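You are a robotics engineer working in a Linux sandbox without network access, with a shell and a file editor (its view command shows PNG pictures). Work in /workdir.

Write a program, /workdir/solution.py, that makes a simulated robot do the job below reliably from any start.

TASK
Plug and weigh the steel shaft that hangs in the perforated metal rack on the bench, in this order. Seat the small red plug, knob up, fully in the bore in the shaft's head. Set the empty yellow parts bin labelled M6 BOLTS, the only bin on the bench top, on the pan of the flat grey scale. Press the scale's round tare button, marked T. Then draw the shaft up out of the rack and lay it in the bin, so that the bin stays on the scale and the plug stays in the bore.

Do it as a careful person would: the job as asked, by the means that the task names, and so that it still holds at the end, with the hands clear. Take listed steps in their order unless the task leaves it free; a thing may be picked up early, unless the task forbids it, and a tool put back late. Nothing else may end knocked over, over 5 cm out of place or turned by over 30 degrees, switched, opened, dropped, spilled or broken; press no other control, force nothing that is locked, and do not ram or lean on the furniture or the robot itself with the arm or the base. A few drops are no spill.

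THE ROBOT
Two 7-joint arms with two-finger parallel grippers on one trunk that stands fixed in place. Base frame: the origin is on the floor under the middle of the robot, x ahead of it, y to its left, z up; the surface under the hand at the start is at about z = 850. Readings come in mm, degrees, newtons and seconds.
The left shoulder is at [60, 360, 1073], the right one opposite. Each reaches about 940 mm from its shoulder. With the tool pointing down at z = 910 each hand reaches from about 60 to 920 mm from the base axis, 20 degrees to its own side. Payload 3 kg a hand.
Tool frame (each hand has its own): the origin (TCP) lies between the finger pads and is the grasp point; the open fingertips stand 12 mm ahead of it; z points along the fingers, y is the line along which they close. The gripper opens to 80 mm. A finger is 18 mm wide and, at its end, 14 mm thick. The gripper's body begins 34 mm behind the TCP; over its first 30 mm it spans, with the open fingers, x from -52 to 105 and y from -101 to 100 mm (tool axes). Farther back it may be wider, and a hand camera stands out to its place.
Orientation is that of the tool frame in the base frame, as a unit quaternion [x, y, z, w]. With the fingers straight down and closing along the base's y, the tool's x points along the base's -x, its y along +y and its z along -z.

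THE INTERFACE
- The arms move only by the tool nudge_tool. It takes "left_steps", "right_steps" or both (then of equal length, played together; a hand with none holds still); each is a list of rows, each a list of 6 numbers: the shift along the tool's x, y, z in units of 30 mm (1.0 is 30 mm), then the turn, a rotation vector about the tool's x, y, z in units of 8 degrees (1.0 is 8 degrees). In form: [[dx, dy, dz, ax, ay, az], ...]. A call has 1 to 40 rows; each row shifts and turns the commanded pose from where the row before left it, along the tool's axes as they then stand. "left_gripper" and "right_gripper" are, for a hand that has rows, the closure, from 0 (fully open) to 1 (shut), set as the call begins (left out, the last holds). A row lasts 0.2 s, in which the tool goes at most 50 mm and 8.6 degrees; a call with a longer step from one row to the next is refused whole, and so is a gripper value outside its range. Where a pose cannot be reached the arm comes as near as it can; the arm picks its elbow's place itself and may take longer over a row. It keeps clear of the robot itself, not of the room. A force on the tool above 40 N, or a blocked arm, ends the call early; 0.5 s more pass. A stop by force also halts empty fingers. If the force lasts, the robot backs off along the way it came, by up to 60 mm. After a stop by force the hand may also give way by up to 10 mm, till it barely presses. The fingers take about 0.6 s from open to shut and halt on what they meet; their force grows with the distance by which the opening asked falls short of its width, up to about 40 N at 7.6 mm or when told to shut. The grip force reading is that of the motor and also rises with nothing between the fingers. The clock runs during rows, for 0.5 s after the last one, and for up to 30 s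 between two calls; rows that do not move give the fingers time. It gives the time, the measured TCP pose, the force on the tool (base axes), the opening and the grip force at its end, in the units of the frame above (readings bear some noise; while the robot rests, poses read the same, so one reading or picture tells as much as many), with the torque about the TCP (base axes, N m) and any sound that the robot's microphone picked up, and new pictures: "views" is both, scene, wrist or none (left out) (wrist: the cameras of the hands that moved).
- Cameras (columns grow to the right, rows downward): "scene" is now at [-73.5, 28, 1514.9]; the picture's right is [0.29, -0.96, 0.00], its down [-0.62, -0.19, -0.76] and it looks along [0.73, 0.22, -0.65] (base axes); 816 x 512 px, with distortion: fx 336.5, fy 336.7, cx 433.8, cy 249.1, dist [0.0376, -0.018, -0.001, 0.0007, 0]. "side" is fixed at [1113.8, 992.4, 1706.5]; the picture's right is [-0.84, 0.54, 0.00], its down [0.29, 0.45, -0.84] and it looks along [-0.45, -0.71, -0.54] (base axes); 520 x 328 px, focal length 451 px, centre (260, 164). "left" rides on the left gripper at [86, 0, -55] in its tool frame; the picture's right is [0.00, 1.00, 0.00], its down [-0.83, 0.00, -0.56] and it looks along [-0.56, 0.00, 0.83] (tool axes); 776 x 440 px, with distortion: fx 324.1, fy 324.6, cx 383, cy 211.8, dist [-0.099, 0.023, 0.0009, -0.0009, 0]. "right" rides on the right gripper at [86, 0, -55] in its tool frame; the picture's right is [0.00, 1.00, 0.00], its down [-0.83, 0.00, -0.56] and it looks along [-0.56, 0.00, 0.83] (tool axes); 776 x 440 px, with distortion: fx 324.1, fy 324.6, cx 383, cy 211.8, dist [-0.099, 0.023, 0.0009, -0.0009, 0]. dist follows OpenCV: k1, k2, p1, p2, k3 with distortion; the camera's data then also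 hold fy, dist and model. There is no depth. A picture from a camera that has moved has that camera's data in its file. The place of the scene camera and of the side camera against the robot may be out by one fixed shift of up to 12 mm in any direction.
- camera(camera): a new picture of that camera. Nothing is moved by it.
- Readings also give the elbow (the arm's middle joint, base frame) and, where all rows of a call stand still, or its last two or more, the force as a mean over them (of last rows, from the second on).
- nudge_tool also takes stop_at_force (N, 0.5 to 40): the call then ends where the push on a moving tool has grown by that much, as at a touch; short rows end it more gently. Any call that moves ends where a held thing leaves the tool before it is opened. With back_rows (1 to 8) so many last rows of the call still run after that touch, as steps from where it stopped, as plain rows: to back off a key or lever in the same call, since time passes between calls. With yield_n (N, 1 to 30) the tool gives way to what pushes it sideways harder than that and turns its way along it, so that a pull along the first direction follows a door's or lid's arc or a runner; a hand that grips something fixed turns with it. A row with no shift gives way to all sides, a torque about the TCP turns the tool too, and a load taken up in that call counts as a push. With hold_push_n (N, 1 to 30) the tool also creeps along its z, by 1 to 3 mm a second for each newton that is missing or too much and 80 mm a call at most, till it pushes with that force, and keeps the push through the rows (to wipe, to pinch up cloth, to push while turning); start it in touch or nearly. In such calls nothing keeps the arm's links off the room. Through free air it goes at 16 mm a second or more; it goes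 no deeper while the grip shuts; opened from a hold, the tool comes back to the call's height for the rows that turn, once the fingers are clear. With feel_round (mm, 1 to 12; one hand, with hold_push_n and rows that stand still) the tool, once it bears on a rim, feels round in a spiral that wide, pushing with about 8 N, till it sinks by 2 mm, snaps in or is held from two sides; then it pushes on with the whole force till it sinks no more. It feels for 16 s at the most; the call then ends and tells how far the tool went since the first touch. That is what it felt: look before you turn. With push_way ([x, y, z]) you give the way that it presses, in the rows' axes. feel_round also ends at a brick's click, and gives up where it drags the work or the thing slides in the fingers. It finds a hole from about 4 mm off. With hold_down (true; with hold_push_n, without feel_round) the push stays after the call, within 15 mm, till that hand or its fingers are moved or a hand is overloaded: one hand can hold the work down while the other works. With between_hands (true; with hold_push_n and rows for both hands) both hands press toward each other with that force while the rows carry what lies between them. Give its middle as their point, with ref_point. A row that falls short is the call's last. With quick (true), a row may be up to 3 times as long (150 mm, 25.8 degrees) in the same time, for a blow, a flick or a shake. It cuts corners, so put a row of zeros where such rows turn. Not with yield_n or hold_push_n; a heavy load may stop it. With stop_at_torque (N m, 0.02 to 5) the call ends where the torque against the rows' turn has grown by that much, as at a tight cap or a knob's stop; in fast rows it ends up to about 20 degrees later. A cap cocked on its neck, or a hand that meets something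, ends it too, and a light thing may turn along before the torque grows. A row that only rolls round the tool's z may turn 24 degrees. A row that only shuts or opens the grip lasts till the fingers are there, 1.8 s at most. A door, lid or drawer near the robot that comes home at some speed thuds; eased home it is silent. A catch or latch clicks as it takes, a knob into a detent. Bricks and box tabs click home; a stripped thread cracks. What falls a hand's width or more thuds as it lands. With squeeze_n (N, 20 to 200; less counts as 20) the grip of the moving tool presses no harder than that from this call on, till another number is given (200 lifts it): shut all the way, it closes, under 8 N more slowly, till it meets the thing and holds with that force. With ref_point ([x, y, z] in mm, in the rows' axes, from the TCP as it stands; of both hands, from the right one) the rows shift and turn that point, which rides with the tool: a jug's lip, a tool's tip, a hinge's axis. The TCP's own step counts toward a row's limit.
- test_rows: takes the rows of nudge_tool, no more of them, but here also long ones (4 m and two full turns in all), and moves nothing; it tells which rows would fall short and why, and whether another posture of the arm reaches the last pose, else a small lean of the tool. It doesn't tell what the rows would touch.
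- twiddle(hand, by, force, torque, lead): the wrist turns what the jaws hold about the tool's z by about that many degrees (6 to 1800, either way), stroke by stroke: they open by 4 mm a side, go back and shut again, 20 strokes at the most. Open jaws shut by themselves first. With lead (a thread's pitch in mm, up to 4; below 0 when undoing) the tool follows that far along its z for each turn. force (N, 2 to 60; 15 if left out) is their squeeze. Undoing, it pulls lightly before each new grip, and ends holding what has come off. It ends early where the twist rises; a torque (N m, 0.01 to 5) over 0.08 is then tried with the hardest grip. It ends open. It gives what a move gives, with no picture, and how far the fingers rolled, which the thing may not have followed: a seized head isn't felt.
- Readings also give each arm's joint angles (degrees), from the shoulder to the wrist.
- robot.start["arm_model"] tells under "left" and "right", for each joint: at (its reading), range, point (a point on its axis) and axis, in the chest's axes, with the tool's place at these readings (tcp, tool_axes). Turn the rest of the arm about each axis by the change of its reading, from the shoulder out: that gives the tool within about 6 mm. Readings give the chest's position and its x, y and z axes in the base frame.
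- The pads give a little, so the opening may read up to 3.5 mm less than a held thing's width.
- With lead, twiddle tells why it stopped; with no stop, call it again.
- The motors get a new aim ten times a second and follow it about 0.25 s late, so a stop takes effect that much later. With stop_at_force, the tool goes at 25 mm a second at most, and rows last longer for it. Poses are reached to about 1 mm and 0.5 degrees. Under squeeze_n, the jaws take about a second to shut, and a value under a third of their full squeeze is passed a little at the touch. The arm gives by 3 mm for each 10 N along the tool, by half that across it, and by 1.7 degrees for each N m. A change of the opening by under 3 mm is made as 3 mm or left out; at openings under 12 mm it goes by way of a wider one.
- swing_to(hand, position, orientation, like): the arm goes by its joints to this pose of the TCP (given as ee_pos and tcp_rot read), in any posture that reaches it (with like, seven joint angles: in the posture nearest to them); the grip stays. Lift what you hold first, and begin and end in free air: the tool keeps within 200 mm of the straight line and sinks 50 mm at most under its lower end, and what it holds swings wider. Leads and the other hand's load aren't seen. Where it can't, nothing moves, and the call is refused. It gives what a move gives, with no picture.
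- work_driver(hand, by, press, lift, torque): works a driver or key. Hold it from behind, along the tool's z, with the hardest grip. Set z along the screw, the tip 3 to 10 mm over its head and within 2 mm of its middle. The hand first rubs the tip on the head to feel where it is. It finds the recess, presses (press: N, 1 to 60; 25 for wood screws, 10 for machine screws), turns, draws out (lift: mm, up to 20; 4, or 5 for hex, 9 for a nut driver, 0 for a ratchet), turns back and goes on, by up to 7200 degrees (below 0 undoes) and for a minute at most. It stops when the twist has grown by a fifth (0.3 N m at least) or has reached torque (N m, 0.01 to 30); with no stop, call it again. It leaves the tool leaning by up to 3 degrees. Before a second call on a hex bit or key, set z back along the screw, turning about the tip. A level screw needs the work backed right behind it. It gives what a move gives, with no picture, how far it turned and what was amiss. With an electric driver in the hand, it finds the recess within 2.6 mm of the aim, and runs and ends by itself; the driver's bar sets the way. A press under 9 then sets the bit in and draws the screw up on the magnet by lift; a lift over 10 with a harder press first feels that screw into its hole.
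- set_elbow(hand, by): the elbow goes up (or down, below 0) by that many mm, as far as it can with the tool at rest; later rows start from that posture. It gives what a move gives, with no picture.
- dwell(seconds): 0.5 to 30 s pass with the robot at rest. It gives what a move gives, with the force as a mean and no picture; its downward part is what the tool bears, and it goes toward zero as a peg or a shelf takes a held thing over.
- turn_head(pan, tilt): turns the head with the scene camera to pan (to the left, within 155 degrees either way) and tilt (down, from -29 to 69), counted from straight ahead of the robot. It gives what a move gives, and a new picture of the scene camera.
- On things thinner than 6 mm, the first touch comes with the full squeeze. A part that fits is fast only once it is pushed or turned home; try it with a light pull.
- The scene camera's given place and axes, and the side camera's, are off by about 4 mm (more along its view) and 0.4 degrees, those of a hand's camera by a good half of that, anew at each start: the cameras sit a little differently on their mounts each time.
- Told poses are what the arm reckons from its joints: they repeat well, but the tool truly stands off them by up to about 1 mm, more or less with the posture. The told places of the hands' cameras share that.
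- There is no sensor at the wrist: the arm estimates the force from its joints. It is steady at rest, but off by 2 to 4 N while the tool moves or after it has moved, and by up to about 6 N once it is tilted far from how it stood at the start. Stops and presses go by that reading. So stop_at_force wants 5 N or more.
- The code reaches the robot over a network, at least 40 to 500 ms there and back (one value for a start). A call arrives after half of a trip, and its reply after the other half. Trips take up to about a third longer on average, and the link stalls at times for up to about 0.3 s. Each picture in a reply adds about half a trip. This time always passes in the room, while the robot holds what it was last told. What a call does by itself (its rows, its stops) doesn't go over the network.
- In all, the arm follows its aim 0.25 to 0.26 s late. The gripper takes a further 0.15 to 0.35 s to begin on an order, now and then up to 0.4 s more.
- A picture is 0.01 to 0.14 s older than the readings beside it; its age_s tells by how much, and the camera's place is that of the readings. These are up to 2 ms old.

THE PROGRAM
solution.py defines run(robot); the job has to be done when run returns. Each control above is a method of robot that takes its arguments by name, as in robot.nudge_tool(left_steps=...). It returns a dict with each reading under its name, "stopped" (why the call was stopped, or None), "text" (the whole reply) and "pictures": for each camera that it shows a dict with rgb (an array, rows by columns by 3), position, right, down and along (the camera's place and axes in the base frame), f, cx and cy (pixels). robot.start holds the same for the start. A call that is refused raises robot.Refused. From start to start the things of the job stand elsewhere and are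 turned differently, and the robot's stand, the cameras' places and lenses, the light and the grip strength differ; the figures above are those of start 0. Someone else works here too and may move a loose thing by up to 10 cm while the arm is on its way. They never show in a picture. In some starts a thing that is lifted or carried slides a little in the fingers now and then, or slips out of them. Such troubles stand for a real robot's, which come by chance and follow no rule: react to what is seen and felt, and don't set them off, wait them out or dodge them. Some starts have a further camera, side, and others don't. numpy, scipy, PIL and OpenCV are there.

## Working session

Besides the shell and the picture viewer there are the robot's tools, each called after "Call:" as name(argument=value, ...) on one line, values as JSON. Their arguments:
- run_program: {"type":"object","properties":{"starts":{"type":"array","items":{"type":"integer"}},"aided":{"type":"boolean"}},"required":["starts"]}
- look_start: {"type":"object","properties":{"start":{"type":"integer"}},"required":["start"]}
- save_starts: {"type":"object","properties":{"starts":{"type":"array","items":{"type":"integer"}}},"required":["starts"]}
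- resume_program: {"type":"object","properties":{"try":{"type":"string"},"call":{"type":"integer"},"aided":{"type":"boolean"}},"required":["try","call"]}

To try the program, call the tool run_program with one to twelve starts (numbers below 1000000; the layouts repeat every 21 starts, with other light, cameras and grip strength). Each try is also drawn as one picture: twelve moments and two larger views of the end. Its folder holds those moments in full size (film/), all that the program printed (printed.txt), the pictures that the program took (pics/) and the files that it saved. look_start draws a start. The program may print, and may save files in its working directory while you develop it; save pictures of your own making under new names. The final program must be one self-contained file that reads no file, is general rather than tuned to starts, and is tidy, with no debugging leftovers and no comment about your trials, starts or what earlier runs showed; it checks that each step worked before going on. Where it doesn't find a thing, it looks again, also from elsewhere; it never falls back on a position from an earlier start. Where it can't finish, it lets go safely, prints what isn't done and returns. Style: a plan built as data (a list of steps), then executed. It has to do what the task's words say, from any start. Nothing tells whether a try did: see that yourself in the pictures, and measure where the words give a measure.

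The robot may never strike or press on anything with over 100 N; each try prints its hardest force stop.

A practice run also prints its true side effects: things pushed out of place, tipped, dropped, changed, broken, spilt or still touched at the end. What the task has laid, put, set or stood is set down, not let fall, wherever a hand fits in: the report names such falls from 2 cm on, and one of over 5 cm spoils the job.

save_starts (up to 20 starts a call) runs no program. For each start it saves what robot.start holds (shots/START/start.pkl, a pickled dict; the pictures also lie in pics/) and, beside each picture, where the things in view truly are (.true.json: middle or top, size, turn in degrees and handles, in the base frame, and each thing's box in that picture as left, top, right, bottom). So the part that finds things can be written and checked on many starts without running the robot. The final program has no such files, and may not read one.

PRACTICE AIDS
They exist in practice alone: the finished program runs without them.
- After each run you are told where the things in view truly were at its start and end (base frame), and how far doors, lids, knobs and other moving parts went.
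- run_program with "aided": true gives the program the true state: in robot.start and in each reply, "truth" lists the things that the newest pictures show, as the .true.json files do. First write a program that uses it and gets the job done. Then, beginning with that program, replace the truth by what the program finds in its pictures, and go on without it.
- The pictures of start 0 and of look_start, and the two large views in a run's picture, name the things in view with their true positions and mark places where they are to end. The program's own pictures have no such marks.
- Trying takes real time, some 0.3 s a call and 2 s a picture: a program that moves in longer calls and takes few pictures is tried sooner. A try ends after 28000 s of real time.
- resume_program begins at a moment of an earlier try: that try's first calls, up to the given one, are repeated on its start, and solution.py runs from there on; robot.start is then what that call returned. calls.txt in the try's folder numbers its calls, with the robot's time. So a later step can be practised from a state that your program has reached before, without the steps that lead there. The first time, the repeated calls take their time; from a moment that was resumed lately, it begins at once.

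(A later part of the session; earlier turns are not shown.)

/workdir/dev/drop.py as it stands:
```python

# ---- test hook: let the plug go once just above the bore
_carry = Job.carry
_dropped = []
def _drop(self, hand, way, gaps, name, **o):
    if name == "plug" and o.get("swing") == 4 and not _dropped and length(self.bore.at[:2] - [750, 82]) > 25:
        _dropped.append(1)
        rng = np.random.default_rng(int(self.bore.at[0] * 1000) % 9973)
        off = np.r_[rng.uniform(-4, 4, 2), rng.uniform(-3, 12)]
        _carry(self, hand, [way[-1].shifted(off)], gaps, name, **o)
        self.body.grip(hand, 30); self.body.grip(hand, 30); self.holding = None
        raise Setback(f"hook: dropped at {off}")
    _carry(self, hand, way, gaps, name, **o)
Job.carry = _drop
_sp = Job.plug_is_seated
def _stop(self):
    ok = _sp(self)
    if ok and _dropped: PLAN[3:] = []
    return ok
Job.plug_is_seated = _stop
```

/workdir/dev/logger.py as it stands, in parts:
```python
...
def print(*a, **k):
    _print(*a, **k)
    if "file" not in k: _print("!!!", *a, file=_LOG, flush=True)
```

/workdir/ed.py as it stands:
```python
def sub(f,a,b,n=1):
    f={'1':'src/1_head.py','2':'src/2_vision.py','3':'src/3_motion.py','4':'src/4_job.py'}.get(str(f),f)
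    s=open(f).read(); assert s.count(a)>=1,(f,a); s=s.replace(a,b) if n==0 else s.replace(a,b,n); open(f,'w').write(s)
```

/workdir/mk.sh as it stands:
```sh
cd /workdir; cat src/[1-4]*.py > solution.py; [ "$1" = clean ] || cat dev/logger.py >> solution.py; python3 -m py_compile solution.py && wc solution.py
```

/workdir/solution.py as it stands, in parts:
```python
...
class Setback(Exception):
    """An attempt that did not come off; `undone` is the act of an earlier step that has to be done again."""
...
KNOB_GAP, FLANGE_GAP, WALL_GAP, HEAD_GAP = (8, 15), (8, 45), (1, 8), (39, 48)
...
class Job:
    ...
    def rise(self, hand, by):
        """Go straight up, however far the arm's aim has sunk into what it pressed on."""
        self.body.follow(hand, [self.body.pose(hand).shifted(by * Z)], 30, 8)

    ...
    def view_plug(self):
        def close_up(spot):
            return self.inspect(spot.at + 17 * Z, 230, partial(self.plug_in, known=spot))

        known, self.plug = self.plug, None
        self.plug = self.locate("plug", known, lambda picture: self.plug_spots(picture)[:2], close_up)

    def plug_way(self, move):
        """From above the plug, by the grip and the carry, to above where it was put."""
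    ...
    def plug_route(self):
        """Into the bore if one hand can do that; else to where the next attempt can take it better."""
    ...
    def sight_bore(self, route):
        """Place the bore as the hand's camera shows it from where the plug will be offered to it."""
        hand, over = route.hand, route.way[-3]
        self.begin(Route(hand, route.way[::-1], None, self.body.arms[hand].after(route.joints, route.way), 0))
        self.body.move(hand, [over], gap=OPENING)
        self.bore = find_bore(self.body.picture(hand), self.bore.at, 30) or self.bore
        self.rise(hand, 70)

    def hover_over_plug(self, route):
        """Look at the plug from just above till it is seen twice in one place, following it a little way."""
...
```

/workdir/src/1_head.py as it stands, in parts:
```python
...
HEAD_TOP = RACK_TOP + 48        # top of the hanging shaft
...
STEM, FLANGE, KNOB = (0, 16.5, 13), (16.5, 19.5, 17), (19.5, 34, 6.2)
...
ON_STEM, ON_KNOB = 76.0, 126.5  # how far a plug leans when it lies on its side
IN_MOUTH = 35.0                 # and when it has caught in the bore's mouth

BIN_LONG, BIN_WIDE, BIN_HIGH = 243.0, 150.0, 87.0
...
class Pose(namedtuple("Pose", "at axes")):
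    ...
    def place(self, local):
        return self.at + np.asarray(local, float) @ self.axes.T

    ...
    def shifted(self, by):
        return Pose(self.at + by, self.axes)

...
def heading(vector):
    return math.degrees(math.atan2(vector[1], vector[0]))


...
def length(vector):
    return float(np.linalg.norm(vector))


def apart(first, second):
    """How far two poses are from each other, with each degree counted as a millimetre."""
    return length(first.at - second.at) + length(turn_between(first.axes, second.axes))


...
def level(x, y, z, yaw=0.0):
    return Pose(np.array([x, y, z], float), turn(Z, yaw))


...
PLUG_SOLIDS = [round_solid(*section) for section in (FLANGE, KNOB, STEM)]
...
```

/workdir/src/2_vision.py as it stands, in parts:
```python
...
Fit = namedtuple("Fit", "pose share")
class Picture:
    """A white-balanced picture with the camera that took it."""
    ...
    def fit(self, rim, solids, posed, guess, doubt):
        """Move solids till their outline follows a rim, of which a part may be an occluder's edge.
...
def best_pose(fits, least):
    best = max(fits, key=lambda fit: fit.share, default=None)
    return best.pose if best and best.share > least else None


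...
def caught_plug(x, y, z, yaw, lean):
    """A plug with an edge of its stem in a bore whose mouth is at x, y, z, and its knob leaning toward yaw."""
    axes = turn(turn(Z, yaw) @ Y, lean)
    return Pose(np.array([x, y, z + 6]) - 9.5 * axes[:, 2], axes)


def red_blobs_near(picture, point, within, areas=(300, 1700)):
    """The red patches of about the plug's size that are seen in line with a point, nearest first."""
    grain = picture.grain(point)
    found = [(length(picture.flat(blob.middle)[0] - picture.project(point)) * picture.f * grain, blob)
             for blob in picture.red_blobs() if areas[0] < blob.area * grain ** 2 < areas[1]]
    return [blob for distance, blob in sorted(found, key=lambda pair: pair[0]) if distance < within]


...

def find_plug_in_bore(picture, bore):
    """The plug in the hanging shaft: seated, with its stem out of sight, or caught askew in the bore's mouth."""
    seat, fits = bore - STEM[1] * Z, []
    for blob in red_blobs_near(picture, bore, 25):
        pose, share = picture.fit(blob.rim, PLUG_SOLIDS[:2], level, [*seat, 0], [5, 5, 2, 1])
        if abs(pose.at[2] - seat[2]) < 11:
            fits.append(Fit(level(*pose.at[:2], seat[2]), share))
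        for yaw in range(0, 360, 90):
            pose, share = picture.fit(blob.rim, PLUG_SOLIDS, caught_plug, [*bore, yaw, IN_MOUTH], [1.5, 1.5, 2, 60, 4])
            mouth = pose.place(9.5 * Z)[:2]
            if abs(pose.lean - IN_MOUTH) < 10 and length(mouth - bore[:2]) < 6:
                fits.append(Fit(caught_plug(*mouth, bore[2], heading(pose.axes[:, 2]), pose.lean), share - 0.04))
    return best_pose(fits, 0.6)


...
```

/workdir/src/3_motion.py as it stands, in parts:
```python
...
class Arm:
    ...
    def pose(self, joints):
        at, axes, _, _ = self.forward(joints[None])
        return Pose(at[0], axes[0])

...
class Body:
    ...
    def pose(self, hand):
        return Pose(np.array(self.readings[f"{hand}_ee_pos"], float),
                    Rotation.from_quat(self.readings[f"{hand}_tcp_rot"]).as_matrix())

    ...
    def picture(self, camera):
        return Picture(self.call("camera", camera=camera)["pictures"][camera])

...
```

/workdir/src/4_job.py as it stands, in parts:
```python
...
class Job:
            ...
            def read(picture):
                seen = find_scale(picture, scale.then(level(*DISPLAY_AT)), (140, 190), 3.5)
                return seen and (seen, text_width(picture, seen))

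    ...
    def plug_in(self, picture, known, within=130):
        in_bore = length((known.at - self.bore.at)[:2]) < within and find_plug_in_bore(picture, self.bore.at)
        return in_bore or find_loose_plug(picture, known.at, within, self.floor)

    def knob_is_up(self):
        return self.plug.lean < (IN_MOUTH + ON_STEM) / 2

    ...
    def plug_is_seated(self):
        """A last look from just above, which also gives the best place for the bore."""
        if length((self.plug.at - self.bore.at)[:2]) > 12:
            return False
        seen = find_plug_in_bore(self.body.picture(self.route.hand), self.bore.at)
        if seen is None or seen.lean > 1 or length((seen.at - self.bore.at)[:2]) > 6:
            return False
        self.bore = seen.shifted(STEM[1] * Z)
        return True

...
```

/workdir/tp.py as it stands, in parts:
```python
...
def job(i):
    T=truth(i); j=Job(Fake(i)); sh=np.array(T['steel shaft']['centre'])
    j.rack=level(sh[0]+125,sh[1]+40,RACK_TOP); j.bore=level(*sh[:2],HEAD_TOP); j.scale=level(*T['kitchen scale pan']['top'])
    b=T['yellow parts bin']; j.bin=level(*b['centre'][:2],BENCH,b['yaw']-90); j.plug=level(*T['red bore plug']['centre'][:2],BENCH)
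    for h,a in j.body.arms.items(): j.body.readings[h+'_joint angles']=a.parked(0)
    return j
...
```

```bash
cd /workdir && cat > /tmp/t3.py <<'E'
import sys,cv2,numpy as np,json,glob,time,re,os
sys.path.insert(0,'/workdir')
from tp import *
import tp
from PIL import Image
def load(f):
    d=json.load(open(f[:-4]+'.json')); d['rgb']=np.array(Image.open(f).convert('RGB')); return Picture(d)
_b=tp.best_pose; last=[]
def bp(fits,least):
    last[:]=[(round(f.share,2),round(f.pose.lean),round(f.pose.at[2])) for f in sorted(fits,key=lambda f:-f.share)]
    return _b(fits,least)
tp.best_pose=bp
def bore_of(d):
    if os.path.exists(d+'/log.txt'):
        m=re.findall(r'find_bore -> \[\s*([-\d.]+)\s+([-\d.]+)',open(d+'/log.txt').read())
        return np.array([float(m[1][0]),float(m[1][1]),HEAD_TOP])
    return job(int(d.split('start')[1])%21).bore.at
def show(d,f,bore):
    p=load(f); r=find_plug_in_bore(p,bore)
    u={}
    for s,l,z in last: u.setdefault((l>1,z>1030),(s,l,z))
    return f"{d[5:]} {f.split('/')[-1]} {round(length(p.pose.at-bore))} -> {r and ((r.at-bore).round(1),round(r.lean),round(heading(r.axes[:,2])))} {list(u.values())}", r
mode=sys.argv[1]
if mode=='odd':
  for d in ['runs/036_start1001']+[f'runs/037_start{s}' for s in (0,5,6,10,2,3,8)]:
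    bore=bore_of(d); k=0
    for f in sorted(glob.glob(d+'/pics/*t.png')):
        n=int(f.split('/')[-1][:3]); p=load(f)
        if n>42 and length(p.pose.at-bore)<300 and k<6:
            k+=1; print(show(d,f,bore)[0])
else:
  n=0
  for d in sorted(glob.glob('runs/03[1256]_start*')):
    if d.endswith('1001'): continue
    bore=bore_of(d)
    for f in sorted(glob.glob(d+'/pics/0[4-9]*t.png')):
        p=load(f)
        if 195<length(p.pose.at-bore)<235 and red_blobs_near(p,bore,25):
            s,r=show(d,f,bore); n+=1
            if r is None or r.lean>1 or (len(last)>1 and last[0][0]-last[1][0]<0.035): print(s)
  print(n)
E
python3 /tmp/t3.py odd; python3 /tmp/t3.py all
```

```text
036_start1001 046_left.png 230 -> (array([ 0. ,  1.7, -2. ]), 32, 167) [(0.82, 32, 1036)]
036_start1001 057_left.png 231 -> (array([-4.5, -6.3, -2.3]), 30, 98) [(0.81, 30, 1036)]
036_start1001 072_left.png 230 -> (array([ 1.4,  0.7, -1.8]), 35, 162) [(0.89, 35, 1036)]
036_start1001 082_left.png 225 -> (array([ 2.5,  0.7, -1.7]), 35, 170) [(0.79, 35, 1036)]
036_start1001 087_left.png 230 -> (array([ 1.1,  1. , -1.7]), 36, 162) [(0.88, 36, 1036)]
036_start1001 097_right.png 230 -> (array([-2.3, -1.7, -2.6]), 25, 118) [(0.88, 25, 1035), (0.88, 0, 1022)]
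037_start0 047_left.png 230 -> (array([ 3.9, -2.2, -1.9]), 33, 169) [(0.91, 33, 1036), (0.85, 0, 1022)]
037_start0 052_left.png 147 -> (array([ 5.8, -1.5, -1.5]), 38, 167) [(0.69, 38, 1037)]
037_start0 058_left.png 150 -> (array([ 4.8,  0.1, -1.7]), 36, 169) [(0.82, 36, 1036)]
037_start0 066_left.png 231 -> (array([ 3.4,  0.6, -2. ]), 33, 166) [(0.92, 33, 1036), (0.85, 0, 1022)]
037_start0 071_left.png 148 -> (array([ 5.7, -1.5, -1.4]), 38, 166) [(0.67, 38, 1037)]
037_start0 077_left.png 150 -> (array([ 5.3, -0.5, -1.6]), 37, 166) [(0.75, 37, 1036)]
037_start5 048_left.png 230 -> (array([ 3.2,  1.5, -1.7]), 36, 158) [(0.93, 36, 1036), (0.84, 0, 1022)]
037_start5 053_left.png 147 -> (array([ 5. , -2.1, -1.3]), 39, 158) [(0.73, 39, 1037)]
037_start5 059_left.png 149 -> (array([ 5.1, -1.7, -1.3]), 39, 158) [(0.75, 39, 1037)]
037_start5 065_left.png 230 -> (array([ 3.3,  1.3, -1.7]), 36, 157) [(0.93, 36, 1036), (0.84, 0, 1022)]
037_start5 070_left.png 146 -> (array([ 5.7, -1.4, -1.3]), 40, 159) [(0.73, 40, 1037)]
037_start5 076_left.png 150 -> (array([ 5.7,  0.4, -1.5]), 38, 160) [(0.8, 38, 1037)]
037_start6 049_left.png 230 -> (array([ 1.5,  3.5, -1.9]), 33, -162) [(0.88, 33, 1036), (0.86, 0, 1022)]
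037_start6 054_left.png 148 -> (array([ 3.3,  1.9, -1.4]), 39, -163) [(0.74, 39, 1037), (0.39, 0, 1022)]
037_start6 060_left.png 150 -> (array([ 1.5,  2.6, -1.6]), 37, -163) [(0.73, 37, 1036), (0.45, 0, 1022)]
037_start6 066_left.png 230 -> (array([ 1.2,  3.7, -2. ]), 33, -161) [(0.88, 33, 1036), (0.86, 0, 1022)]
037_start6 071_left.png 148 -> (array([ 3.2,  1.7, -1.4]), 39, -162) [(0.72, 39, 1037), (0.4, 0, 1022)]
037_start6 077_left.png 150 -> (array([ 2.2,  2.7, -1.5]), 38, -162) [(0.72, 38, 1037), (0.43, 0, 1022)]
037_start10 052_left.png 231 -> (array([-2.3, -2.7, -2.1]), 31, 76) [(0.93, 31, 1036), (0.92, 0, 1022)]
037_start10 057_left.png 147 -> (array([ 0.5, -3.6, -2.2]), 30, 86) [(0.79, 30, 1036)]
037_start10 063_left.png 152 -> (array([ 0.4, -3.5, -1.9]), 34, 76) [(0.85, 34, 1036)]
037_start10 066_left.png 271 -> (array([-0.7, -3.5, -2.2]), 30, 76) [(0.92, 30, 1036), (0.85, 0, 1022)]
037_start10 071_left.png 148 -> (array([ 0.3, -3.6, -2.2]), 30, 86) [(0.81, 30, 1036)]
037_start10 077_left.png 151 -> (array([-0.1, -3.5, -2.3]), 29, 74) [(0.65, 29, 1036), (0.57, 0, 1022)]
037_start2 068_left.png 231 -> (array([-2.1, -1.9, -2.5]), 26, -1) [(0.91, 26, 1035), (0.8, 0, 1022)]
037_start2 076_right.png 147 -> (array([-0.8,  0.5, -2.4]), 28, -6) [(0.88, 28, 1036), (0.69, 0, 1022)]
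037_start2 082_right.png 152 -> (array([-1. ,  0.8, -2. ]), 33, -9) [(0.92, 33, 1036)]
037_start2 084_right.png 168 -> (array([-0.5,  0.9, -2.2]), 31, -12) [(0.92, 31, 1036)]
037_start2 113_left.png 192 -> None []
037_start2 117_left.png 175 -> None []
037_start3 048_left.png 231 -> (array([-9.1, -1.2, -1.6]), 37, 13) [(0.84, 37, 1036)]
037_start3 053_left.png 148 -> (array([-10.7,  -1.6,  -1.6]), 37, 13) [(0.75, 37, 1036)]
037_start3 055_left.png 147 -> (array([-10.5,  -2.1,  -1.6]), 37, 14) [(0.71, 37, 1036)]
037_start3 058_left.png 148 -> (array([-10.9,  -2.2,  -1.5]), 37, 15) [(0.73, 37, 1036)]
037_start3 071_left.png 150 -> None [(0.27, 36, 1036)]
037_start3 074_left.png 248 -> None []
037_start8 050_left.png 231 -> (array([-2.1, -4.8, -1.6]), 37, 75) [(0.9, 37, 1036), (0.56, 0, 1022)]
037_start8 055_left.png 148 -> (array([-5.9, -0.4, -1.6]), 37, 43) [(0.9, 37, 1036)]
037_start8 058_left.png 271 -> (array([-1.6, -4.3, -1.7]), 35, 72) [(0.91, 35, 1036), (0.76, 0, 1022)]
037_start8 062_left.png 148 -> (array([-0.1, -4.8, -1.8]), 35, 76) [(0.76, 35, 1036)]
037_start8 068_left.png 152 -> (array([-1.4, -4.8, -1.8]), 34, 71) [(0.84, 34, 1036)]
037_start8 071_left.png 270 -> (array([-1.5, -4.4, -1.7]), 36, 73) [(0.91, 36, 1036), (0.74, 0, 1022)]
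40
```

```bash
cd /workdir && cat > /tmp/e.py <<'E'
from ed import sub
sub(2,'''def find_plug_in_bore(picture, bore):
    """The plug in the hanging shaft: seated, with its stem out of sight, or caught askew in the bore's mouth."""
    seat, fits = bore - STEM[1] * Z, []
    for blob in red_blobs_near(picture, bore, 25):
        pose, share = picture.fit(blob.rim, PLUG_SOLIDS[:2], level, [*seat, 0], [5, 5, 2, 1])
        if abs(pose.at[2] - seat[2]) < 11:
            fits.append(Fit(level(*pose.at[:2], seat[2]), share))
        for yaw in range(0, 360, 90):
            pose, share = picture.fit(blob.rim, PLUG_SOLIDS, caught_plug, [*bore, yaw, IN_MOUTH], [1.5, 1.5, 2, 60, 4])
            mouth = pose.place(9.5 * Z)[:2]
            if abs(pose.lean - IN_MOUTH) < 10 and length(mouth - bore[:2]) < 6:
                fits.append(Fit(caught_plug(*mouth, bore[2], heading(pose.axes[:, 2]), pose.lean), share - 0.04))
    return best_pose(fits, 0.6)
''','''def find_plug_on_shaft(picture, bore):
    """The plug at the bore: seated with its stem out of sight or, if they fit clearly better, on the rim or askew."""
    fits = []
    for blob in red_blobs_near(picture, bore, 25):
        for solids, z, handicap in ((PLUG_SOLIDS[:2], HEAD_TOP - STEM[1], 0), (PLUG_SOLIDS, HEAD_TOP, 0.04)):
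            pose, share = picture.fit(blob.rim, solids, level, [*bore[:2], z, 0], [5, 5, 2, 1])
            if abs(pose.at[2] - z) < 11:
                fits.append(Fit(level(*pose.at[:2], z), share - handicap))
        for yaw in range(0, 360, 90):
            pose, share = picture.fit(blob.rim, PLUG_SOLIDS, caught_plug, [*bore, yaw, IN_MOUTH], [1.5, 1.5, 2, 60, 4])
            mouth = pose.place(CAUGHT_AT * Z)[:2]
            if abs(pose.lean - IN_MOUTH) < 10 and length(mouth - bore[:2]) < 6:
                fits.append(Fit(caught_plug(*mouth, HEAD_TOP, heading(pose.axes[:, 2]), pose.lean), share - 0.04))
    return best_pose(fits, 0.6)
''')
sub(2,"np.array([x, y, z + 6]) - 9.5 * axes[:, 2]","np.array([x, y, z + 6]) - CAUGHT_AT * axes[:, 2]")
sub(1,'''IN_MOUTH = 35.0                 # and when it has caught in the bore's mouth
''','''IN_MOUTH = 35.0                 # how far it leans when it has caught in the bore's mouth
CAUGHT_AT = 9.5                 # where its axis then crosses the bore's
''')
sub(4,'''        in_bore = length((known.at - self.bore.at)[:2]) < within and find_plug_in_bore(picture, self.bore.at)
        return in_bore or''','''        on_shaft = length((known.at - self.bore.at)[:2]) < within and find_plug_on_shaft(picture, self.bore.at)
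        return on_shaft or''')
sub(4,'''        seen = find_plug_in_bore(self.body.picture(self.route.hand), self.bore.at)
        if seen is None or seen.lean > 1 or length((seen.at - self.bore.at)[:2]) > 6:''','''        seen = find_plug_on_shaft(self.body.picture(self.route.hand), self.bore.at)
        if seen is None or apart(seen, self.bore.shifted(-STEM[1] * Z)) > 6:''')
E
PYTHONPATH=. python3 /tmp/e.py; sed -i 's/find_plug_in_bore/find_plug_on_shaft/' /tmp/t3.py; python3 /tmp/t3.py odd | grep -v "start[056] "; python3 /tmp/t3.py all
```

```text
036_start1001 046_left.png 230 -> (array([-8. ,  3.2,  0. ]), 0, 0) [(0.85, 0, 1038), (0.82, 32, 1036)]
036_start1001 057_left.png 231 -> (array([-4.5, -6.3, -2.3]), 30, 98) [(0.81, 30, 1036), (0.76, 0, 1038)]
036_start1001 072_left.png 230 -> (array([ 1.4,  0.7, -1.8]), 35, 162) [(0.89, 35, 1036), (0.87, 0, 1038)]
036_start1001 082_left.png 225 -> (array([ 2.5,  0.7, -1.7]), 35, 170) [(0.79, 35, 1036), (0.75, 0, 1038)]
036_start1001 087_left.png 230 -> (array([ 1.1,  1. , -1.7]), 36, 162) [(0.88, 36, 1036), (0.86, 0, 1038)]
036_start1001 097_right.png 230 -> (array([-2.3, -1.7, -2.6]), 25, 118) [(0.88, 25, 1035), (0.88, 0, 1022), (0.85, 0, 1038)]
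037_start10 052_left.png 231 -> (array([-2.3, -2.7, -2.1]), 31, 76) [(0.93, 31, 1036), (0.92, 0, 1022), (0.86, 0, 1038)]
037_start10 057_left.png 147 -> (array([ 0.5, -3.6, -2.2]), 30, 86) [(0.79, 30, 1036), (0.48, 0, 1038)]
037_start10 063_left.png 152 -> (array([ 0.4, -3.5, -1.9]), 34, 76) [(0.85, 34, 1036), (0.57, 0, 1038)]
037_start10 066_left.png 271 -> (array([-0.7, -3.5, -2.2]), 30, 76) [(0.92, 30, 1036), (0.85, 0, 1022), (0.78, 0, 1038)]
037_start10 071_left.png 148 -> (array([ 0.3, -3.6, -2.2]), 30, 86) [(0.81, 30, 1036), (0.52, 0, 1038)]
037_start10 077_left.png 151 -> (array([-0.1, -3.5, -2.3]), 29, 74) [(0.65, 29, 1036), (0.57, 0, 1022), (0.46, 0, 1038)]
037_start2 068_left.png 231 -> (array([-2.1, -1.9, -2.5]), 26, -1) [(0.91, 26, 1035), (0.8, 0, 1022), (0.76, 0, 1038)]
037_start2 076_right.png 147 -> (array([-0.8,  0.5, -2.4]), 28, -6) [(0.88, 28, 1036), (0.69, 0, 1022), (0.59, 0, 1038)]
037_start2 082_right.png 152 -> (array([-1. ,  0.8, -2. ]), 33, -9) [(0.92, 33, 1036), (0.78, 0, 1038)]
037_start2 084_right.png 168 -> (array([-0.5,  0.9, -2.2]), 31, -12) [(0.92, 31, 1036), (0.82, 0, 1038)]
037_start2 113_left.png 192 -> None []
037_start2 117_left.png 175 -> None []
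037_start3 048_left.png 231 -> (array([-9.1, -1.2, -1.6]), 37, 13) [(0.84, 37, 1036), (0.44, 0, 1038)]
037_start3 053_left.png 148 -> (array([-10.7,  -1.6,  -1.6]), 37, 13) [(0.75, 37, 1036)]
037_start3 055_left.png 147 -> (array([-10.5,  -2.1,  -1.6]), 37, 14) [(0.71, 37, 1036)]
037_start3 058_left.png 148 -> (array([-10.9,  -2.2,  -1.5]), 37, 15) [(0.73, 37, 1036)]
037_start3 071_left.png 150 -> (array([7.8, 0.4, 0. ]), 0, 0) [(0.74, 0, 1038), (0.27, 36, 1036)]
037_start3 074_left.png 248 -> (array([13.6,  0.4,  0. ]), 0, 0) [(0.82, 0, 1038)]
037_start8 050_left.png 231 -> (array([-2.1, -4.8, -1.6]), 37, 75) [(0.9, 37, 1036), (0.56, 0, 1022), (0.49, 0, 1038)]
037_start8 055_left.png 148 -> (array([-5.9, -0.4, -1.6]), 37, 43) [(0.9, 37, 1036), (0.57, 0, 1038)]
037_start8 058_left.png 271 -> (array([-1.6, -4.3, -1.7]), 35, 72) [(0.91, 35, 1036), (0.76, 0, 1022), (0.7, 0, 1038)]
037_start8 062_left.png 148 -> (array([-0.1, -4.8, -1.8]), 35, 76) [(0.76, 35, 1036), (0.5, 0, 1038)]
037_start8 068_left.png 152 -> (array([-1.4, -4.8, -1.8]), 34, 71) [(0.84, 34, 1036), (0.51, 0, 1038)]
037_start8 071_left.png 270 -> (array([-1.5, -4.4, -1.7]), 36, 73) [(0.91, 36, 1036), (0.74, 0, 1022), (0.7, 0, 1038)]
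40
```

```bash
cd /workdir && cat > /tmp/e.py <<'E'
from ed import sub
sub(4,'''            if self.plug is None or apart(self.plug, known) > 25:
                break
            if apart(self.plug, known) < 2.5:
                return
        raise Setback("the plug is not where it was")

    def take_plug(self, route, gaps):
        """Grip the plug where a last look shows it, and give the way from there on."""
        hand, move = route.hand, route.choice
        self.hover_over_plug(route)
        _, near, grip, *way = self.plug_way(move)
''','''            if self.plug is None or apart(self.plug, known) > 25:
                break
            if apart(self.plug, known) < 2.5:
                return True
        return False

    def approach_plug(self):
        """Bring a hand just above the plug, by a new route if it looks different from there; gives the route."""
        self.view_plug()
        for _ in range(2):
            route = self.plug_route()
            if route.choice.goal == "bore":
                self.sight_bore(route)
            if self.hover_over_plug(route):
                return route
            if self.plug is None:
                break
            self.rise(route.hand, 66)
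        raise Setback("the plug is not where it was")

    def take_plug(self, hand, move, gaps):
        """Grip the plug where the last look showed it, and give the way from there on."""
        _, near, grip, *way = self.plug_way(move)
''')
sub(4,'''        self.view_plug()
        route = self.plug_route()
        hand, move = route.hand, route.choice
        gaps = KNOB_GAP if self.knob_is_up() else FLANGE_GAP
        if move.goal == "bore":
            self.sight_bore(route)
        *path, put, above = self.take_plug(route, gaps)
''','''        route = self.approach_plug()
        hand, move = route.hand, route.choice
        gaps = KNOB_GAP if self.knob_is_up() else FLANGE_GAP
        *path, put, above = self.take_plug(hand, move, gaps)
''')
sub(4,'''"""Look at the plug from just above till it is seen twice in one place, following it a little way."""''','''"""Whether the plug, followed a little way from just above, is seen twice in one place."""''')
E
PYTHONPATH=. python3 /tmp/e.py; python3 - <<'E'
s=open('/workdir/dev/drop.py').read()
s=s[:s.index('_sp = ')]+"PLAN[3:] = []\n"
open('/workdir/dev/drop.py','w').write(s)
E
sh mk.sh && cat dev/drop.py >> solution.py && cat sm.sh lg.sh
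```

```text
 1596  9579 79682 solution.py
# sm.sh prefix : one summary per run
for d in runs/$1*; do echo "== $d $(grep -c . $d/log.txt) lines; $(grep -E '^ *[0-9]+ t=' $d/log.txt | tail -1 | cut -c1-10)"; grep -E '!!!|REFUSED|test row|-> None \(|thud|left the tool|STOP.*(40|block)' $d/log.txt | grep -v -E 'choose\(|!!! Done' | sed -E 's/\|J[^|]*\|//; s/F\[[^]]*\]//; s/ +/ /g' | cut -c1-200 | head -${2:-12}; done
# lg.sh run [from] [to]: log without swings
sed -E "$([ -z "$J" ] && echo "s/ \|J[^|]*\|//;")"'s/_run_code>//; s/STOP stopped in row [0-9]+ \((left|right) hand\): /STOP /; s/the force on the tool changed by as much as was asked.*( heard: click)?/touch\1/; s/ camera \{.camera.: / /' runs/$1/log.txt | grep -v -E 'travel>swing .* dJ[0-9]$|swing>swing .* dJ[0-9]$' | awk -v a=${2:-0} -v b=${3:-9999} '/^ *[0-9]+ t=/{n=$1} n>=a&&n<=b' | cut -c1-170
```

Call:
run_program(starts=[0,5,6,10,2,3,8,12,15,19])

```text
start 0: the program ran to its end; ended at 126 s after 61 calls; force stops 0; side effects: none; picture: runs/038_start0/film.png
truly, at the start (base frame, mm): red bore plug middle [637.0, -281.0, 867.0], turned -26.0 degrees; shaft bore at A4 top [800.0, 182.0, 999.0], turned -90.0 degrees; yellow parts bin middle [603.0, 329.0, 893.0], turned 172.0 degrees; kitchen scale pan top [623.0, -30.0, 868.0], turned -90.0 degrees; kitchen scale tare button middle [519.0, -85.0, 869.0], slid to -0.0 (shut 0.0, open 2.0); steel shaft middle [800.0, 182.0, 948.0], turned -16.0 degrees; kitchen scale middle [605.0, -30.0, 859.0], turned -90.0 degrees
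truly, at the end (base frame, mm): red bore plug middle [800.0, 182.0, 1039.0], turned -61.0 degrees; shaft bore at A4 top [800.0, 182.0, 999.0], turned -90.0 degrees; yellow parts bin middle [603.0, 329.0, 893.0], turned 172.0 degrees; kitchen scale pan top [623.0, -30.0, 868.0], turned -90.0 degrees; kitchen scale tare button middle [519.0, -85.0, 869.0], slid to -0.0 (shut 0.0, open 2.0); steel shaft middle [800.0, 182.0, 948.0], turned -16.0 degrees; clamp wedge bolt middle [970.0, 540.0, 1138.0], slid to 0.0 (shut 0.0, open 72.0); kitchen scale middle [605.0, -30.0, 859.0], turned -90.0 degrees
truly, parts that move: kitchen scale tare button slides from 0 (shut) to 2 (open) mm: -0 at the start, -0 to -0 on the way, -0 at the end; clamp wedge bolt slides from 0 (shut) to 72 (open) mm: 0 at the start, 0 to 0 on the way, 0 at the end; right bench drawer slides from 0 (shut) to 340 (open) mm: 0 at the start, 0 to 0 on the way, 0 at the end
seat the plug in the shaft's bore: hook: dropped at [ 2.4 -3.7  3.2]
Done.

start 5: the program ran to its end; ended at 122 s after 81 calls; force stops 0; side effects: none; picture: runs/038_start5/film.png
truly, at the start (base frame, mm): red bore plug middle [418.0, -255.0, 867.0], turned -40.0 degrees; shaft bore at A4 top [600.0, 82.0, 999.0], turned -90.0 degrees; yellow parts bin middle [418.0, 252.0, 893.0], turned -150.0 degrees; kitchen scale pan top [423.0, -130.0, 868.0], turned -90.0 degrees; kitchen scale tare button middle [319.0, -185.0, 869.0], slid to -0.0 (shut 0.0, open 2.0); steel shaft middle [600.0, 82.0, 948.0], turned -16.0 degrees; clamp wedge bolt middle [770.0, 440.0, 1138.0], slid to 0.0 (shut 0.0, open 72.0); red sealing clamp middle [841.0, 550.0, 1232.0], turned to 100.0 degrees (shut 0.0,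 open 100.0); kitchen scale middle [405.0, -130.0, 859.0], turned -90.0 degrees
truly, at the end (base frame, mm): red bore plug middle [600.0, 82.0, 1039.0], turned -139.0 degrees; shaft bore at A4 top [600.0, 82.0, 999.0], turned -89.0 degrees; yellow parts bin middle [418.0, 252.0, 893.0], turned -150.0 degrees; kitchen scale pan top [423.0, -130.0, 868.0], turned -90.0 degrees; kitchen scale tare button middle [319.0, -185.0, 869.0], slid to -0.0 (shut 0.0, open 2.0); steel shaft middle [600.0, 82.0, 948.0], turned -15.0 degrees; clamp wedge bolt middle [770.0, 440.0, 1138.0], slid to 0.0 (shut 0.0, open 72.0); kitchen scale middle [405.0, -130.0, 859.0], turned -90.0 degrees
truly, parts that move: kitchen scale tare button slides from 0 (shut) to 2 (open) mm: -0 at the start, -0 to -0 on the way, -0 at the end; clamp wedge bolt slides from 0 (shut) to 72 (open) mm: 0 at the start, 0 to 0 on the way, 0 at the end; red sealing clamp turns from 0 (shut) to 100 (open) degrees: 100 at the start, 100 to 100 on the way, 100 at the end; right bench drawer slides from 0 (shut) to 340 (open) mm: 0 at the start, 0 to 0 on the way, 0 at the end
seat the plug in the shaft's bore: hook: dropped at [ 0.7 -2.4  9. ]
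Done.

start 6: the program ran to its end; ended at 362 s after 274 calls; force stops 0; side effects: none; picture: runs/038_start6/film.png
truly, at the start (base frame, mm): red bore plug middle [561.0, -355.0, 867.0], turned -44.0 degrees; shaft bore at A4 top [800.0, 182.0, 999.0], turned -90.0 degrees; yellow parts bin middle [575.0, 433.0, 893.0], turned 103.0 degrees; kitchen scale pan top [623.0, -30.0, 868.0], turned -90.0 degrees; kitchen scale tare button middle [519.0, -85.0, 869.0], slid to -0.0 (shut 0.0, open 2.0); steel shaft middle [800.0, 182.0, 948.0], turned -16.0 degrees; kitchen scale middle [605.0, -30.0, 859.0], turned -90.0 degrees; clamp wedge bolt middle [970.0, 540.0, 1138.0], slid to 0.0 (shut 0.0, open 72.0)
truly, at the end (base frame, mm): red bore plug middle [784.0, 182.0, 1055.0], turned -27.0 degrees; shaft bore at A4 top [800.0, 182.0, 999.0], turned -90.0 degrees; yellow parts bin middle [575.0, 433.0, 893.0], turned 103.0 degrees; kitchen scale pan top [623.0, -30.0, 868.0], turned -90.0 degrees; kitchen scale tare button middle [519.0, -85.0, 869.0], slid to -0.0 (shut 0.0, open 2.0); steel shaft middle [800.0, 182.0, 948.0], turned -16.0 degrees
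truly, parts that move: kitchen scale tare button slides from 0 (shut) to 2 (open) mm: -0 at the start, -0 to -0 on the way, -0 at the end; clamp wedge bolt slides from 0 (shut) to 72 (open) mm: 0 at the start, 0 to 0 on the way, 0 at the end; right bench drawer slides from 0 (shut) to 340 (open) mm: 0 at the start, 0 to 0 on the way, 0 at the end
seat the plug in the shaft's bore: hook: dropped at [ 1.9 -3.1 -0.9]
seat the plug in the shaft's bore: the plug is not held right
seat the plug in the shaft's bore: the plug is not held right
seat the plug in the shaft's bore: the plug is not held right
seat the plug in the shaft's bore: the plug is not held right
seat the plug in the shaft's bore: the plug is not held right
seat the plug in the shaft's bore: the plug is not where it was
seat the plug in the shaft's bore: the plug is not held right
seat the plug in the shaft's bore: the plug is not where it was
seat the plug in the shaft's bore: the plug is not where it was
seat the plug in the shaft's bore: the plug is not held right
seat the plug in the shaft's bore: the plug is not held right
seat the plug in the shaft's bore: the plug is not held right
seat the plug in the shaft's bore: the plug is not held right
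Not done: seat the plug in the shaft's bore

start 10: the program ran to its end; ended at 214 s after 112 calls; force stops 0; side effects: none; picture: runs/038_start10/film.png
truly, at the start (base frame, mm): red bore plug middle [445.0, -156.0, 867.0], turned -141.0 degrees; shaft bore at A4 top [750.0, 232.0, 999.0], turned -90.0 degrees; yellow parts bin middle [572.0, 330.0, 893.0], turned 180.0 degrees; kitchen scale pan top [573.0, 20.0, 868.0], turned -90.0 degrees; kitchen scale tare button middle [469.0, -35.0, 869.0], slid to -0.0 (shut 0.0, open 2.0); steel shaft middle [750.0, 232.0, 948.0], turned -16.0 degrees; kitchen scale middle [555.0, 20.0, 859.0], turned -90.0 degrees
truly, at the end (base frame, mm): red bore plug middle [750.0, 232.0, 1039.0], turned -101.0 degrees; shaft bore at A4 top [750.0, 232.0, 999.0], turned -90.0 degrees; yellow parts bin middle [572.0, 330.0, 893.0], turned 180.0 degrees; kitchen scale pan top [573.0, 20.0, 868.0], turned -90.0 degrees; kitchen scale tare button middle [469.0, -35.0, 869.0], slid to -0.0 (shut 0.0, open 2.0); steel shaft middle [750.0, 232.0, 948.0], turned -16.0 degrees; kitchen scale middle [555.0, 20.0, 859.0], turned -90.0 degrees
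truly, parts that move: kitchen scale tare button slides from 0 (shut) to 2 (open) mm: -0 at the start, -0 to -0 on the way, -0 at the end; clamp wedge bolt slides from 0 (shut) to 72 (open) mm: 0 at the start, 0 to 0 on the way, 0 at the end; right bench drawer slides from 0 (shut) to 340 (open) mm: 0 at the start, 0 to 0 on the way, 0 at the end
seat the plug in the shaft's bore: the plug is not in the hand
seat the plug in the shaft's bore: the plug is not in the hand
seat the plug in the shaft's bore: hook: dropped at [1.6 0.2 2. ]
Done.

start 2: the program ran to its end; ended at 841 s after 437 calls; force stops 6, the hardest at 44 N; side effects: none; picture: runs/038_start2/film.png
truly, at the start (base frame, mm): red bore plug middle [495.0, -231.0, 867.0], turned 2.0 degrees; shaft bore at A4 top [650.0, 232.0, 999.0], turned -90.0 degrees; yellow parts bin middle [455.0, 274.0, 893.0], turned -3.0 degrees; kitchen scale pan top [473.0, 20.0, 868.0], turned -90.0 degrees; kitchen scale tare button middle [369.0, -35.0, 869.0], slid to -0.0 (shut 0.0, open 2.0); steel shaft middle [650.0, 232.0, 948.0], turned -16.0 degrees; kitchen scale middle [455.0, 20.0, 859.0], turned -90.0 degrees
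truly, at the end (base frame, mm): red bore plug middle [621.0, 331.0, 897.0], turned -28.0 degrees; shaft bore at A4 top [652.0, 231.0, 999.0], turned -112.0 degrees; yellow parts bin middle [455.0, 274.0, 893.0], turned -3.0 degrees; kitchen scale pan top [473.0, 20.0, 868.0], turned -90.0 degrees; kitchen scale tare button middle [369.0, -35.0, 869.0], slid to -0.0 (shut 0.0, open 2.0); steel shaft middle [652.0, 230.0, 948.0], turned -38.0 degrees
truly, parts that move: kitchen scale tare button slides from 0 (shut) to 2 (open) mm: -0 at the start, -0 to -0 on the way, -0 at the end; clamp wedge bolt slides from 0 (shut) to 72 (open) mm: 0 at the start, 0 to 0 on the way, 0 at the end; right bench drawer slides from 0 (shut) to 340 (open) mm: 0 at the start, 0 to 0 on the way, 0 at the end; leak tester start button slides from 0 (shut) to 4 (open) mm: -0 at the start, -0 to -0 on the way, -0 at the end; leak tester power switch turns from 0 (shut) to 90 (open) degrees: 0 at the start, 0 to 0 on the way, 0 at the end; red sealing clamp turns from 0 (shut) to 100 (open) degrees: 100 at the start, 100 to 100 on the way, 100 at the end; left bench drawer slides from 0 (shut) to 340 (open) mm: 0 at the start, 0 to 0 on the way, 0 at the end
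seat the plug in the shaft's bore: hook: dropped at [3.7 3.9 8.1]
seat the plug in the shaft's bore: no arm can take the plug
seat the plug in the shaft's bore: stopped (right hand): the force on the tool passed its limit at 40 N (the readings are from after the stop); the commanded pose is now the measured one
seat the plug in the shaft's bore: stopped (right hand): the force on the tool passed its limit at 40 N (the readings are from after the stop); the commanded pose is now the measured one
seat the plug in the shaft's bore: the plug is not to be seen
seat the plug in the shaft's bore: no arm can take the plug
seat the plug in the shaft's bore: the plug is not to be seen
seat the plug in the shaft's bore: stopped (left hand): the force on the tool passed its limit at 44 N (the readings are from after the stop); the commanded pose is now the measured one
seat the plug in the shaft's bore: no arm can take the plug
seat the plug in the shaft's bore: stopped (left hand): the force on the tool passed its limit at 40 N (the readings are from after the stop); the commanded pose is now the measured one
seat the plug in the shaft's bore: stopped (right hand): the force on the tool passed its limit at 40 N (the readings are from after the stop); the commanded pose is now the measured one
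seat the plug in the shaft's bore: no arm can take the plug
seat the plug in the shaft's bore: the plug is not to be seen
seat the plug in the shaft's bore: stopped (right hand): the force on the tool passed its limit at 40 N (the readings are from after the stop); the commanded pose is now the measured one
Not done: seat the plug in the shaft's bore

start 3: the program ran to its end; ended at 225 s after 128 calls; force stops 0; side effects: none; picture: runs/038_start3/film.png
truly, at the start (base frame, mm): red bore plug middle [509.0, -323.0, 867.0], turned -33.0 degrees; shaft bore at A4 top [700.0, 282.0, 999.0], turned -90.0 degrees; yellow parts bin middle [522.0, 392.0, 893.0], turned 25.0 degrees; kitchen scale pan top [523.0, 70.0, 868.0], turned -90.0 degrees; kitchen scale tare button middle [419.0, 15.0, 869.0], slid to -0.0 (shut 0.0, open 2.0); steel shaft middle [700.0, 282.0, 948.0], turned -16.0 degrees
truly, at the end (base frame, mm): red bore plug middle [700.0, 282.0, 1039.0], turned -61.0 degrees; shaft bore at A4 top [700.0, 282.0, 999.0], turned -90.0 degrees; yellow parts bin middle [522.0, 392.0, 893.0], turned 25.0 degrees; kitchen scale pan top [523.0, 70.0, 868.0], turned -90.0 degrees; kitchen scale tare button middle [419.0, 15.0, 869.0], slid to -0.0 (shut 0.0, open 2.0); steel shaft middle [700.0, 282.0, 948.0], turned -16.0 degrees; kitchen scale middle [505.0, 70.0, 859.0], turned -90.0 degrees
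truly, parts that move: kitchen scale tare button slides from 0 (shut) to 2 (open) mm: -0 at the start, -0 to -0 on the way, -0 at the end; clamp wedge bolt slides from 0 (shut) to 72 (open) mm: 0 at the start, 0 to 0 on the way, 0 at the end; right bench drawer slides from 0 (shut) to 340 (open) mm: 0 at the start, 0 to 0 on the way, 0 at the end
seat the plug in the shaft's bore: hook: dropped at [-0.   1.5  4.4]
seat the plug in the shaft's bore: the plug is not where it was
seat the plug in the shaft's bore: the plug is not where it was
seat the plug in the shaft's bore: the plug is not where it was
Done.

start 8: the program ran to its end; ended at 384 s after 326 calls; force stops 0; side effects: none; picture: runs/038_start8/film.png
truly, at the start (base frame, mm): red bore plug middle [506.0, -214.0, 867.0], turned -104.0 degrees; shaft bore at A4 top [800.0, 282.0, 999.0], turned -90.0 degrees; yellow parts bin middle [609.0, 309.0, 893.0], turned -152.0 degrees; kitchen scale pan top [623.0, 70.0, 868.0], turned -90.0 degrees; kitchen scale tare button middle [519.0, 15.0, 869.0], slid to -0.0 (shut 0.0, open 2.0); steel shaft middle [800.0, 282.0, 948.0], turned -16.0 degrees; kitchen scale middle [605.0, 70.0, 859.0], turned -90.0 degrees
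truly, at the end (base frame, mm): red bore plug middle [806.0, 280.0, 1050.0], turned -126.0 degrees; shaft bore at A4 top [800.0, 282.0, 999.0], turned -90.0 degrees; yellow parts bin middle [609.0, 309.0, 893.0], turned -152.0 degrees; kitchen scale pan top [623.0, 70.0, 868.0], turned -90.0 degrees; kitchen scale tare button middle [519.0, 15.0, 869.0], slid to -0.0 (shut 0.0, open 2.0); steel shaft middle [800.0, 282.0, 948.0], turned -16.0 degrees
truly, parts that move: kitchen scale tare button slides from 0 (shut) to 2 (open) mm: -0 at the start, -0 to -0 on the way, -0 at the end; clamp wedge bolt slides from 0 (shut) to 72 (open) mm: 0 at the start, 0 to 0 on the way, 0 at the end; right bench drawer slides from 0 (shut) to 340 (open) mm: 0 at the start, 0 to 0 on the way, 0 at the end
seat the plug in the shaft's bore: hook: dropped at [-3.8 -2.7  1.4]
seat the plug in the shaft's bore: the plug is not where it was
seat the plug in the shaft's bore: no arm can take the plug
seat the plug in the shaft's bore: no arm can take the plug
seat the plug in the shaft's bore: the plug is not where it was
seat the plug in the shaft's bore: no arm can take the plug
seat the plug in the shaft's bore: no arm can take the plug
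seat the plug in the shaft's bore: no arm can take the plug
seat the plug in the shaft's bore: no arm can take the plug
seat the plug in the shaft's bore: the plug is not where it was
seat the plug in the shaft's bore: the plug is not where it was
seat the plug in the shaft's bore: no arm can take the plug
seat the plug in the shaft's bore: no arm can take the plug
seat the plug in the shaft's bore: the plug is not where it was
Not done: seat the plug in the shaft's bore

start 12: the program ran to its end; ended at 602 s after 370 calls; force stops 0; side effects: bore plug on the floor; picture: runs/038_start12/film.png
truly, at the start (base frame, mm): red bore plug middle [648.0, -243.0, 867.0], turned 110.0 degrees; shaft bore at A4 top [750.0, 332.0, 999.0], turned -90.0 degrees; yellow parts bin middle [538.0, 532.0, 893.0], turned -47.0 degrees; kitchen scale pan top [573.0, 120.0, 868.0], turned -90.0 degrees; kitchen scale tare button middle [469.0, 65.0, 869.0], slid to -0.0 (shut 0.0, open 2.0); steel shaft middle [750.0, 332.0, 948.0], turned -16.0 degrees; kitchen scale middle [555.0, 120.0, 859.0], turned -90.0 degrees
truly, at the end (base frame, mm): red bore plug middle [118.0, -745.0, 17.0], turned -168.0 degrees; shaft bore at A4 top [750.0, 332.0, 999.0], turned -90.0 degrees; yellow parts bin middle [538.0, 532.0, 893.0], turned -47.0 degrees; kitchen scale pan top [573.0, 120.0, 868.0], turned -90.0 degrees; kitchen scale tare button middle [469.0, 65.0, 869.0], slid to -0.0 (shut 0.0, open 2.0); steel shaft middle [750.0, 332.0, 948.0], turned -16.0 degrees
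truly, parts that move: kitchen scale tare button slides from 0 (shut) to 2 (open) mm: -0 at the start, -0 to -0 on the way, -0 at the end; clamp wedge bolt slides from 0 (shut) to 72 (open) mm: 0 at the start, 0 to 0 on the way, 0 at the end; right bench drawer slides from 0 (shut) to 340 (open) mm: 0 at the start, 0 to 0 on the way, 0 at the end; left bench drawer slides from 0 (shut) to 340 (open) mm: 0 at the start, 0 to 0 on the way, 0 at the end; leak tester start button slides from 0 (shut) to 4 (open) mm: -0 at the start, -0 to -0 on the way, -0 at the end; leak tester power switch turns from 0 (shut) to 90 (open) degrees: 0 at the start, 0 to 0 on the way, 0 at the end
seat the plug in the shaft's bore: hook: dropped at [ 3.  -3.5 10.2]
seat the plug in the shaft's bore: the plug is not to be seen
seat the plug in the shaft's bore: the plug is not to be seen
seat the plug in the shaft's bore: the plug is not to be seen
seat the plug in the shaft's bore: the plug is not to be seen
seat the plug in the shaft's bore: the plug is not to be seen
seat the plug in the shaft's bore: the plug is not to be seen
seat the plug in the shaft's bore: the plug is not to be seen
seat the plug in the shaft's bore: the plug is not to be seen
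seat the plug in the shaft's bore: the plug is not to be seen
seat the plug in the shaft's bore: the plug is not to be seen
seat the plug in the shaft's bore: the plug is not to be seen
seat the plug in the shaft's bore: the plug is not to be seen
seat the plug in the shaft's bore: the plug is not to be seen
Not done: seat the plug in the shaft's bore

start 15: the program ran to its end; ended at 135 s after 76 calls; force stops 0; side effects: none; picture: runs/038_start15/film.png
truly, at the start (base frame, mm): red bore plug middle [378.0, -870.0, 867.0], turned -86.0 degrees; shaft bore at A4 top [550.0, -368.0, 999.0], turned -90.0 degrees; yellow parts bin middle [381.0, -145.0, 893.0], turned -170.0 degrees; kitchen scale pan top [373.0, -580.0, 868.0], turned -90.0 degrees; kitchen scale tare button middle [269.0, -635.0, 869.0], slid to -0.0 (shut 0.0, open 2.0); steel shaft middle [550.0, -368.0, 948.0], turned -16.0 degrees; clamp wedge bolt middle [720.0, -10.0, 1138.0], slid to 0.0 (shut 0.0, open 72.0); red sealing clamp middle [791.0, 100.0, 1232.0], turned to 100.0 degrees (shut 0.0, open 100.0); leak tester start button middle [510.0, 128.0, 886.0], slid to -0.0 (shut 0.0, open 4.0); laser marker door middle [590.0, 359.0, 1061.0], turned to 0.0 degrees (shut 0.0, open 115.0); leak tester power switch middle [507.0, 177.0, 879.0], turned to 0.0 degrees (shut 0.0, open 90.0); kitchen scale middle [355.0, -580.0, 859.0], turned -90.0 degrees
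truly, at the end (base frame, mm): red bore plug middle [550.0, -367.0, 1039.0], turned 85.0 degrees; shaft bore at A4 top [550.0, -367.0, 999.0], turned -87.0 degrees; yellow parts bin middle [381.0, -145.0, 893.0], turned -170.0 degrees; kitchen scale pan top [373.0, -580.0, 868.0], turned -90.0 degrees; kitchen scale tare button middle [269.0, -635.0, 869.0], slid to -0.0 (shut 0.0, open 2.0); steel shaft middle [550.0, -367.0, 948.0], turned -13.0 degrees; clamp wedge bolt middle [720.0, -10.0, 1138.0], slid to 0.0 (shut 0.0, open 72.0); kitchen scale middle [355.0, -580.0, 859.0], turned -90.0 degrees
truly, parts that move: kitchen scale tare button slides from 0 (shut) to 2 (open) mm: -0 at the start, -0 to -0 on the way, -0 at the end; clamp wedge bolt slides from 0 (shut) to 72 (open) mm: 0 at the start, 0 to 0 on the way, 0 at the end; red sealing clamp turns from 0 (shut) to 100 (open) degrees: 100 at the start, 100 to 100 on the way, 100 at the end; leak tester start button slides from 0 (shut) to 4 (open) mm: -0 at the start, -0 to -0 on the way, -0 at the end; laser marker door turns from 0 (shut) to 115 (open) degrees: 0 at the start, 0 to 0 on the way, 0 at the end; leak tester power switch turns from 0 (shut) to 90 (open) degrees: 0 at the start, 0 to 0 on the way, 0 at the end; right bench drawer slides from 0 (shut) to 340 (open) mm: 0 at the start, 0 to 0 on the way, 0 at the end
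seat the plug in the shaft's bore: hook: dropped at [3.9 3.2 2. ]
Done.

start 19: the program ran to its end; ended at 298 s after 180 calls; force stops 0; side effects: none; picture: runs/038_start19/film.png
truly, at the start (base frame, mm): red bore plug middle [371.0, -447.0, 867.0], turned 56.0 degrees; shaft bore at A4 top [600.0, 82.0, 999.0], turned -90.0 degrees; yellow parts bin middle [415.0, 344.0, 893.0], turned -23.0 degrees; kitchen scale pan top [423.0, -130.0, 868.0], turned -90.0 degrees; kitchen scale tare button middle [319.0, -185.0, 869.0], slid to -0.0 (shut 0.0, open 2.0); steel shaft middle [600.0, 82.0, 948.0], turned -16.0 degrees; clamp wedge bolt middle [770.0, 440.0, 1138.0], slid to 0.0 (shut 0.0, open 72.0); red sealing clamp middle [841.0, 550.0, 1232.0], turned to 100.0 degrees (shut 0.0, open 100.0); kitchen scale middle [405.0, -130.0, 859.0], turned -90.0 degrees
truly, at the end (base frame, mm): red bore plug middle [600.0, 83.0, 1039.0], turned 137.0 degrees; shaft bore at A4 top [600.0, 83.0, 999.0], turned -87.0 degrees; yellow parts bin middle [415.0, 344.0, 893.0], turned -23.0 degrees; kitchen scale pan top [423.0, -130.0, 868.0], turned -90.0 degrees; kitchen scale tare button middle [319.0, -185.0, 869.0], slid to -0.0 (shut 0.0, open 2.0); steel shaft middle [600.0, 83.0, 948.0], turned -13.0 degrees; clamp wedge bolt middle [770.0, 440.0, 1138.0], slid to 0.0 (shut 0.0, open 72.0); kitchen scale middle [405.0, -130.0, 859.0], turned -90.0 degrees
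truly, parts that move: kitchen scale tare button slides from 0 (shut) to 2 (open) mm: -0 at the start, -0 to -0 on the way, -0 at the end; clamp wedge bolt slides from 0 (shut) to 72 (open) mm: 0 at the start, 0 to 0 on the way, 0 at the end; red sealing clamp turns from 0 (shut) to 100 (open) degrees: 100 at the start, 100 to 100 on the way, 100 at the end; right bench drawer slides from 0 (shut) to 340 (open) mm: 0 at the start, 0 to 0 on the way, 0 at the end
seat the plug in the shaft's bore: hook: dropped at [ 0.9 -3.8  8.5]
Done.
```

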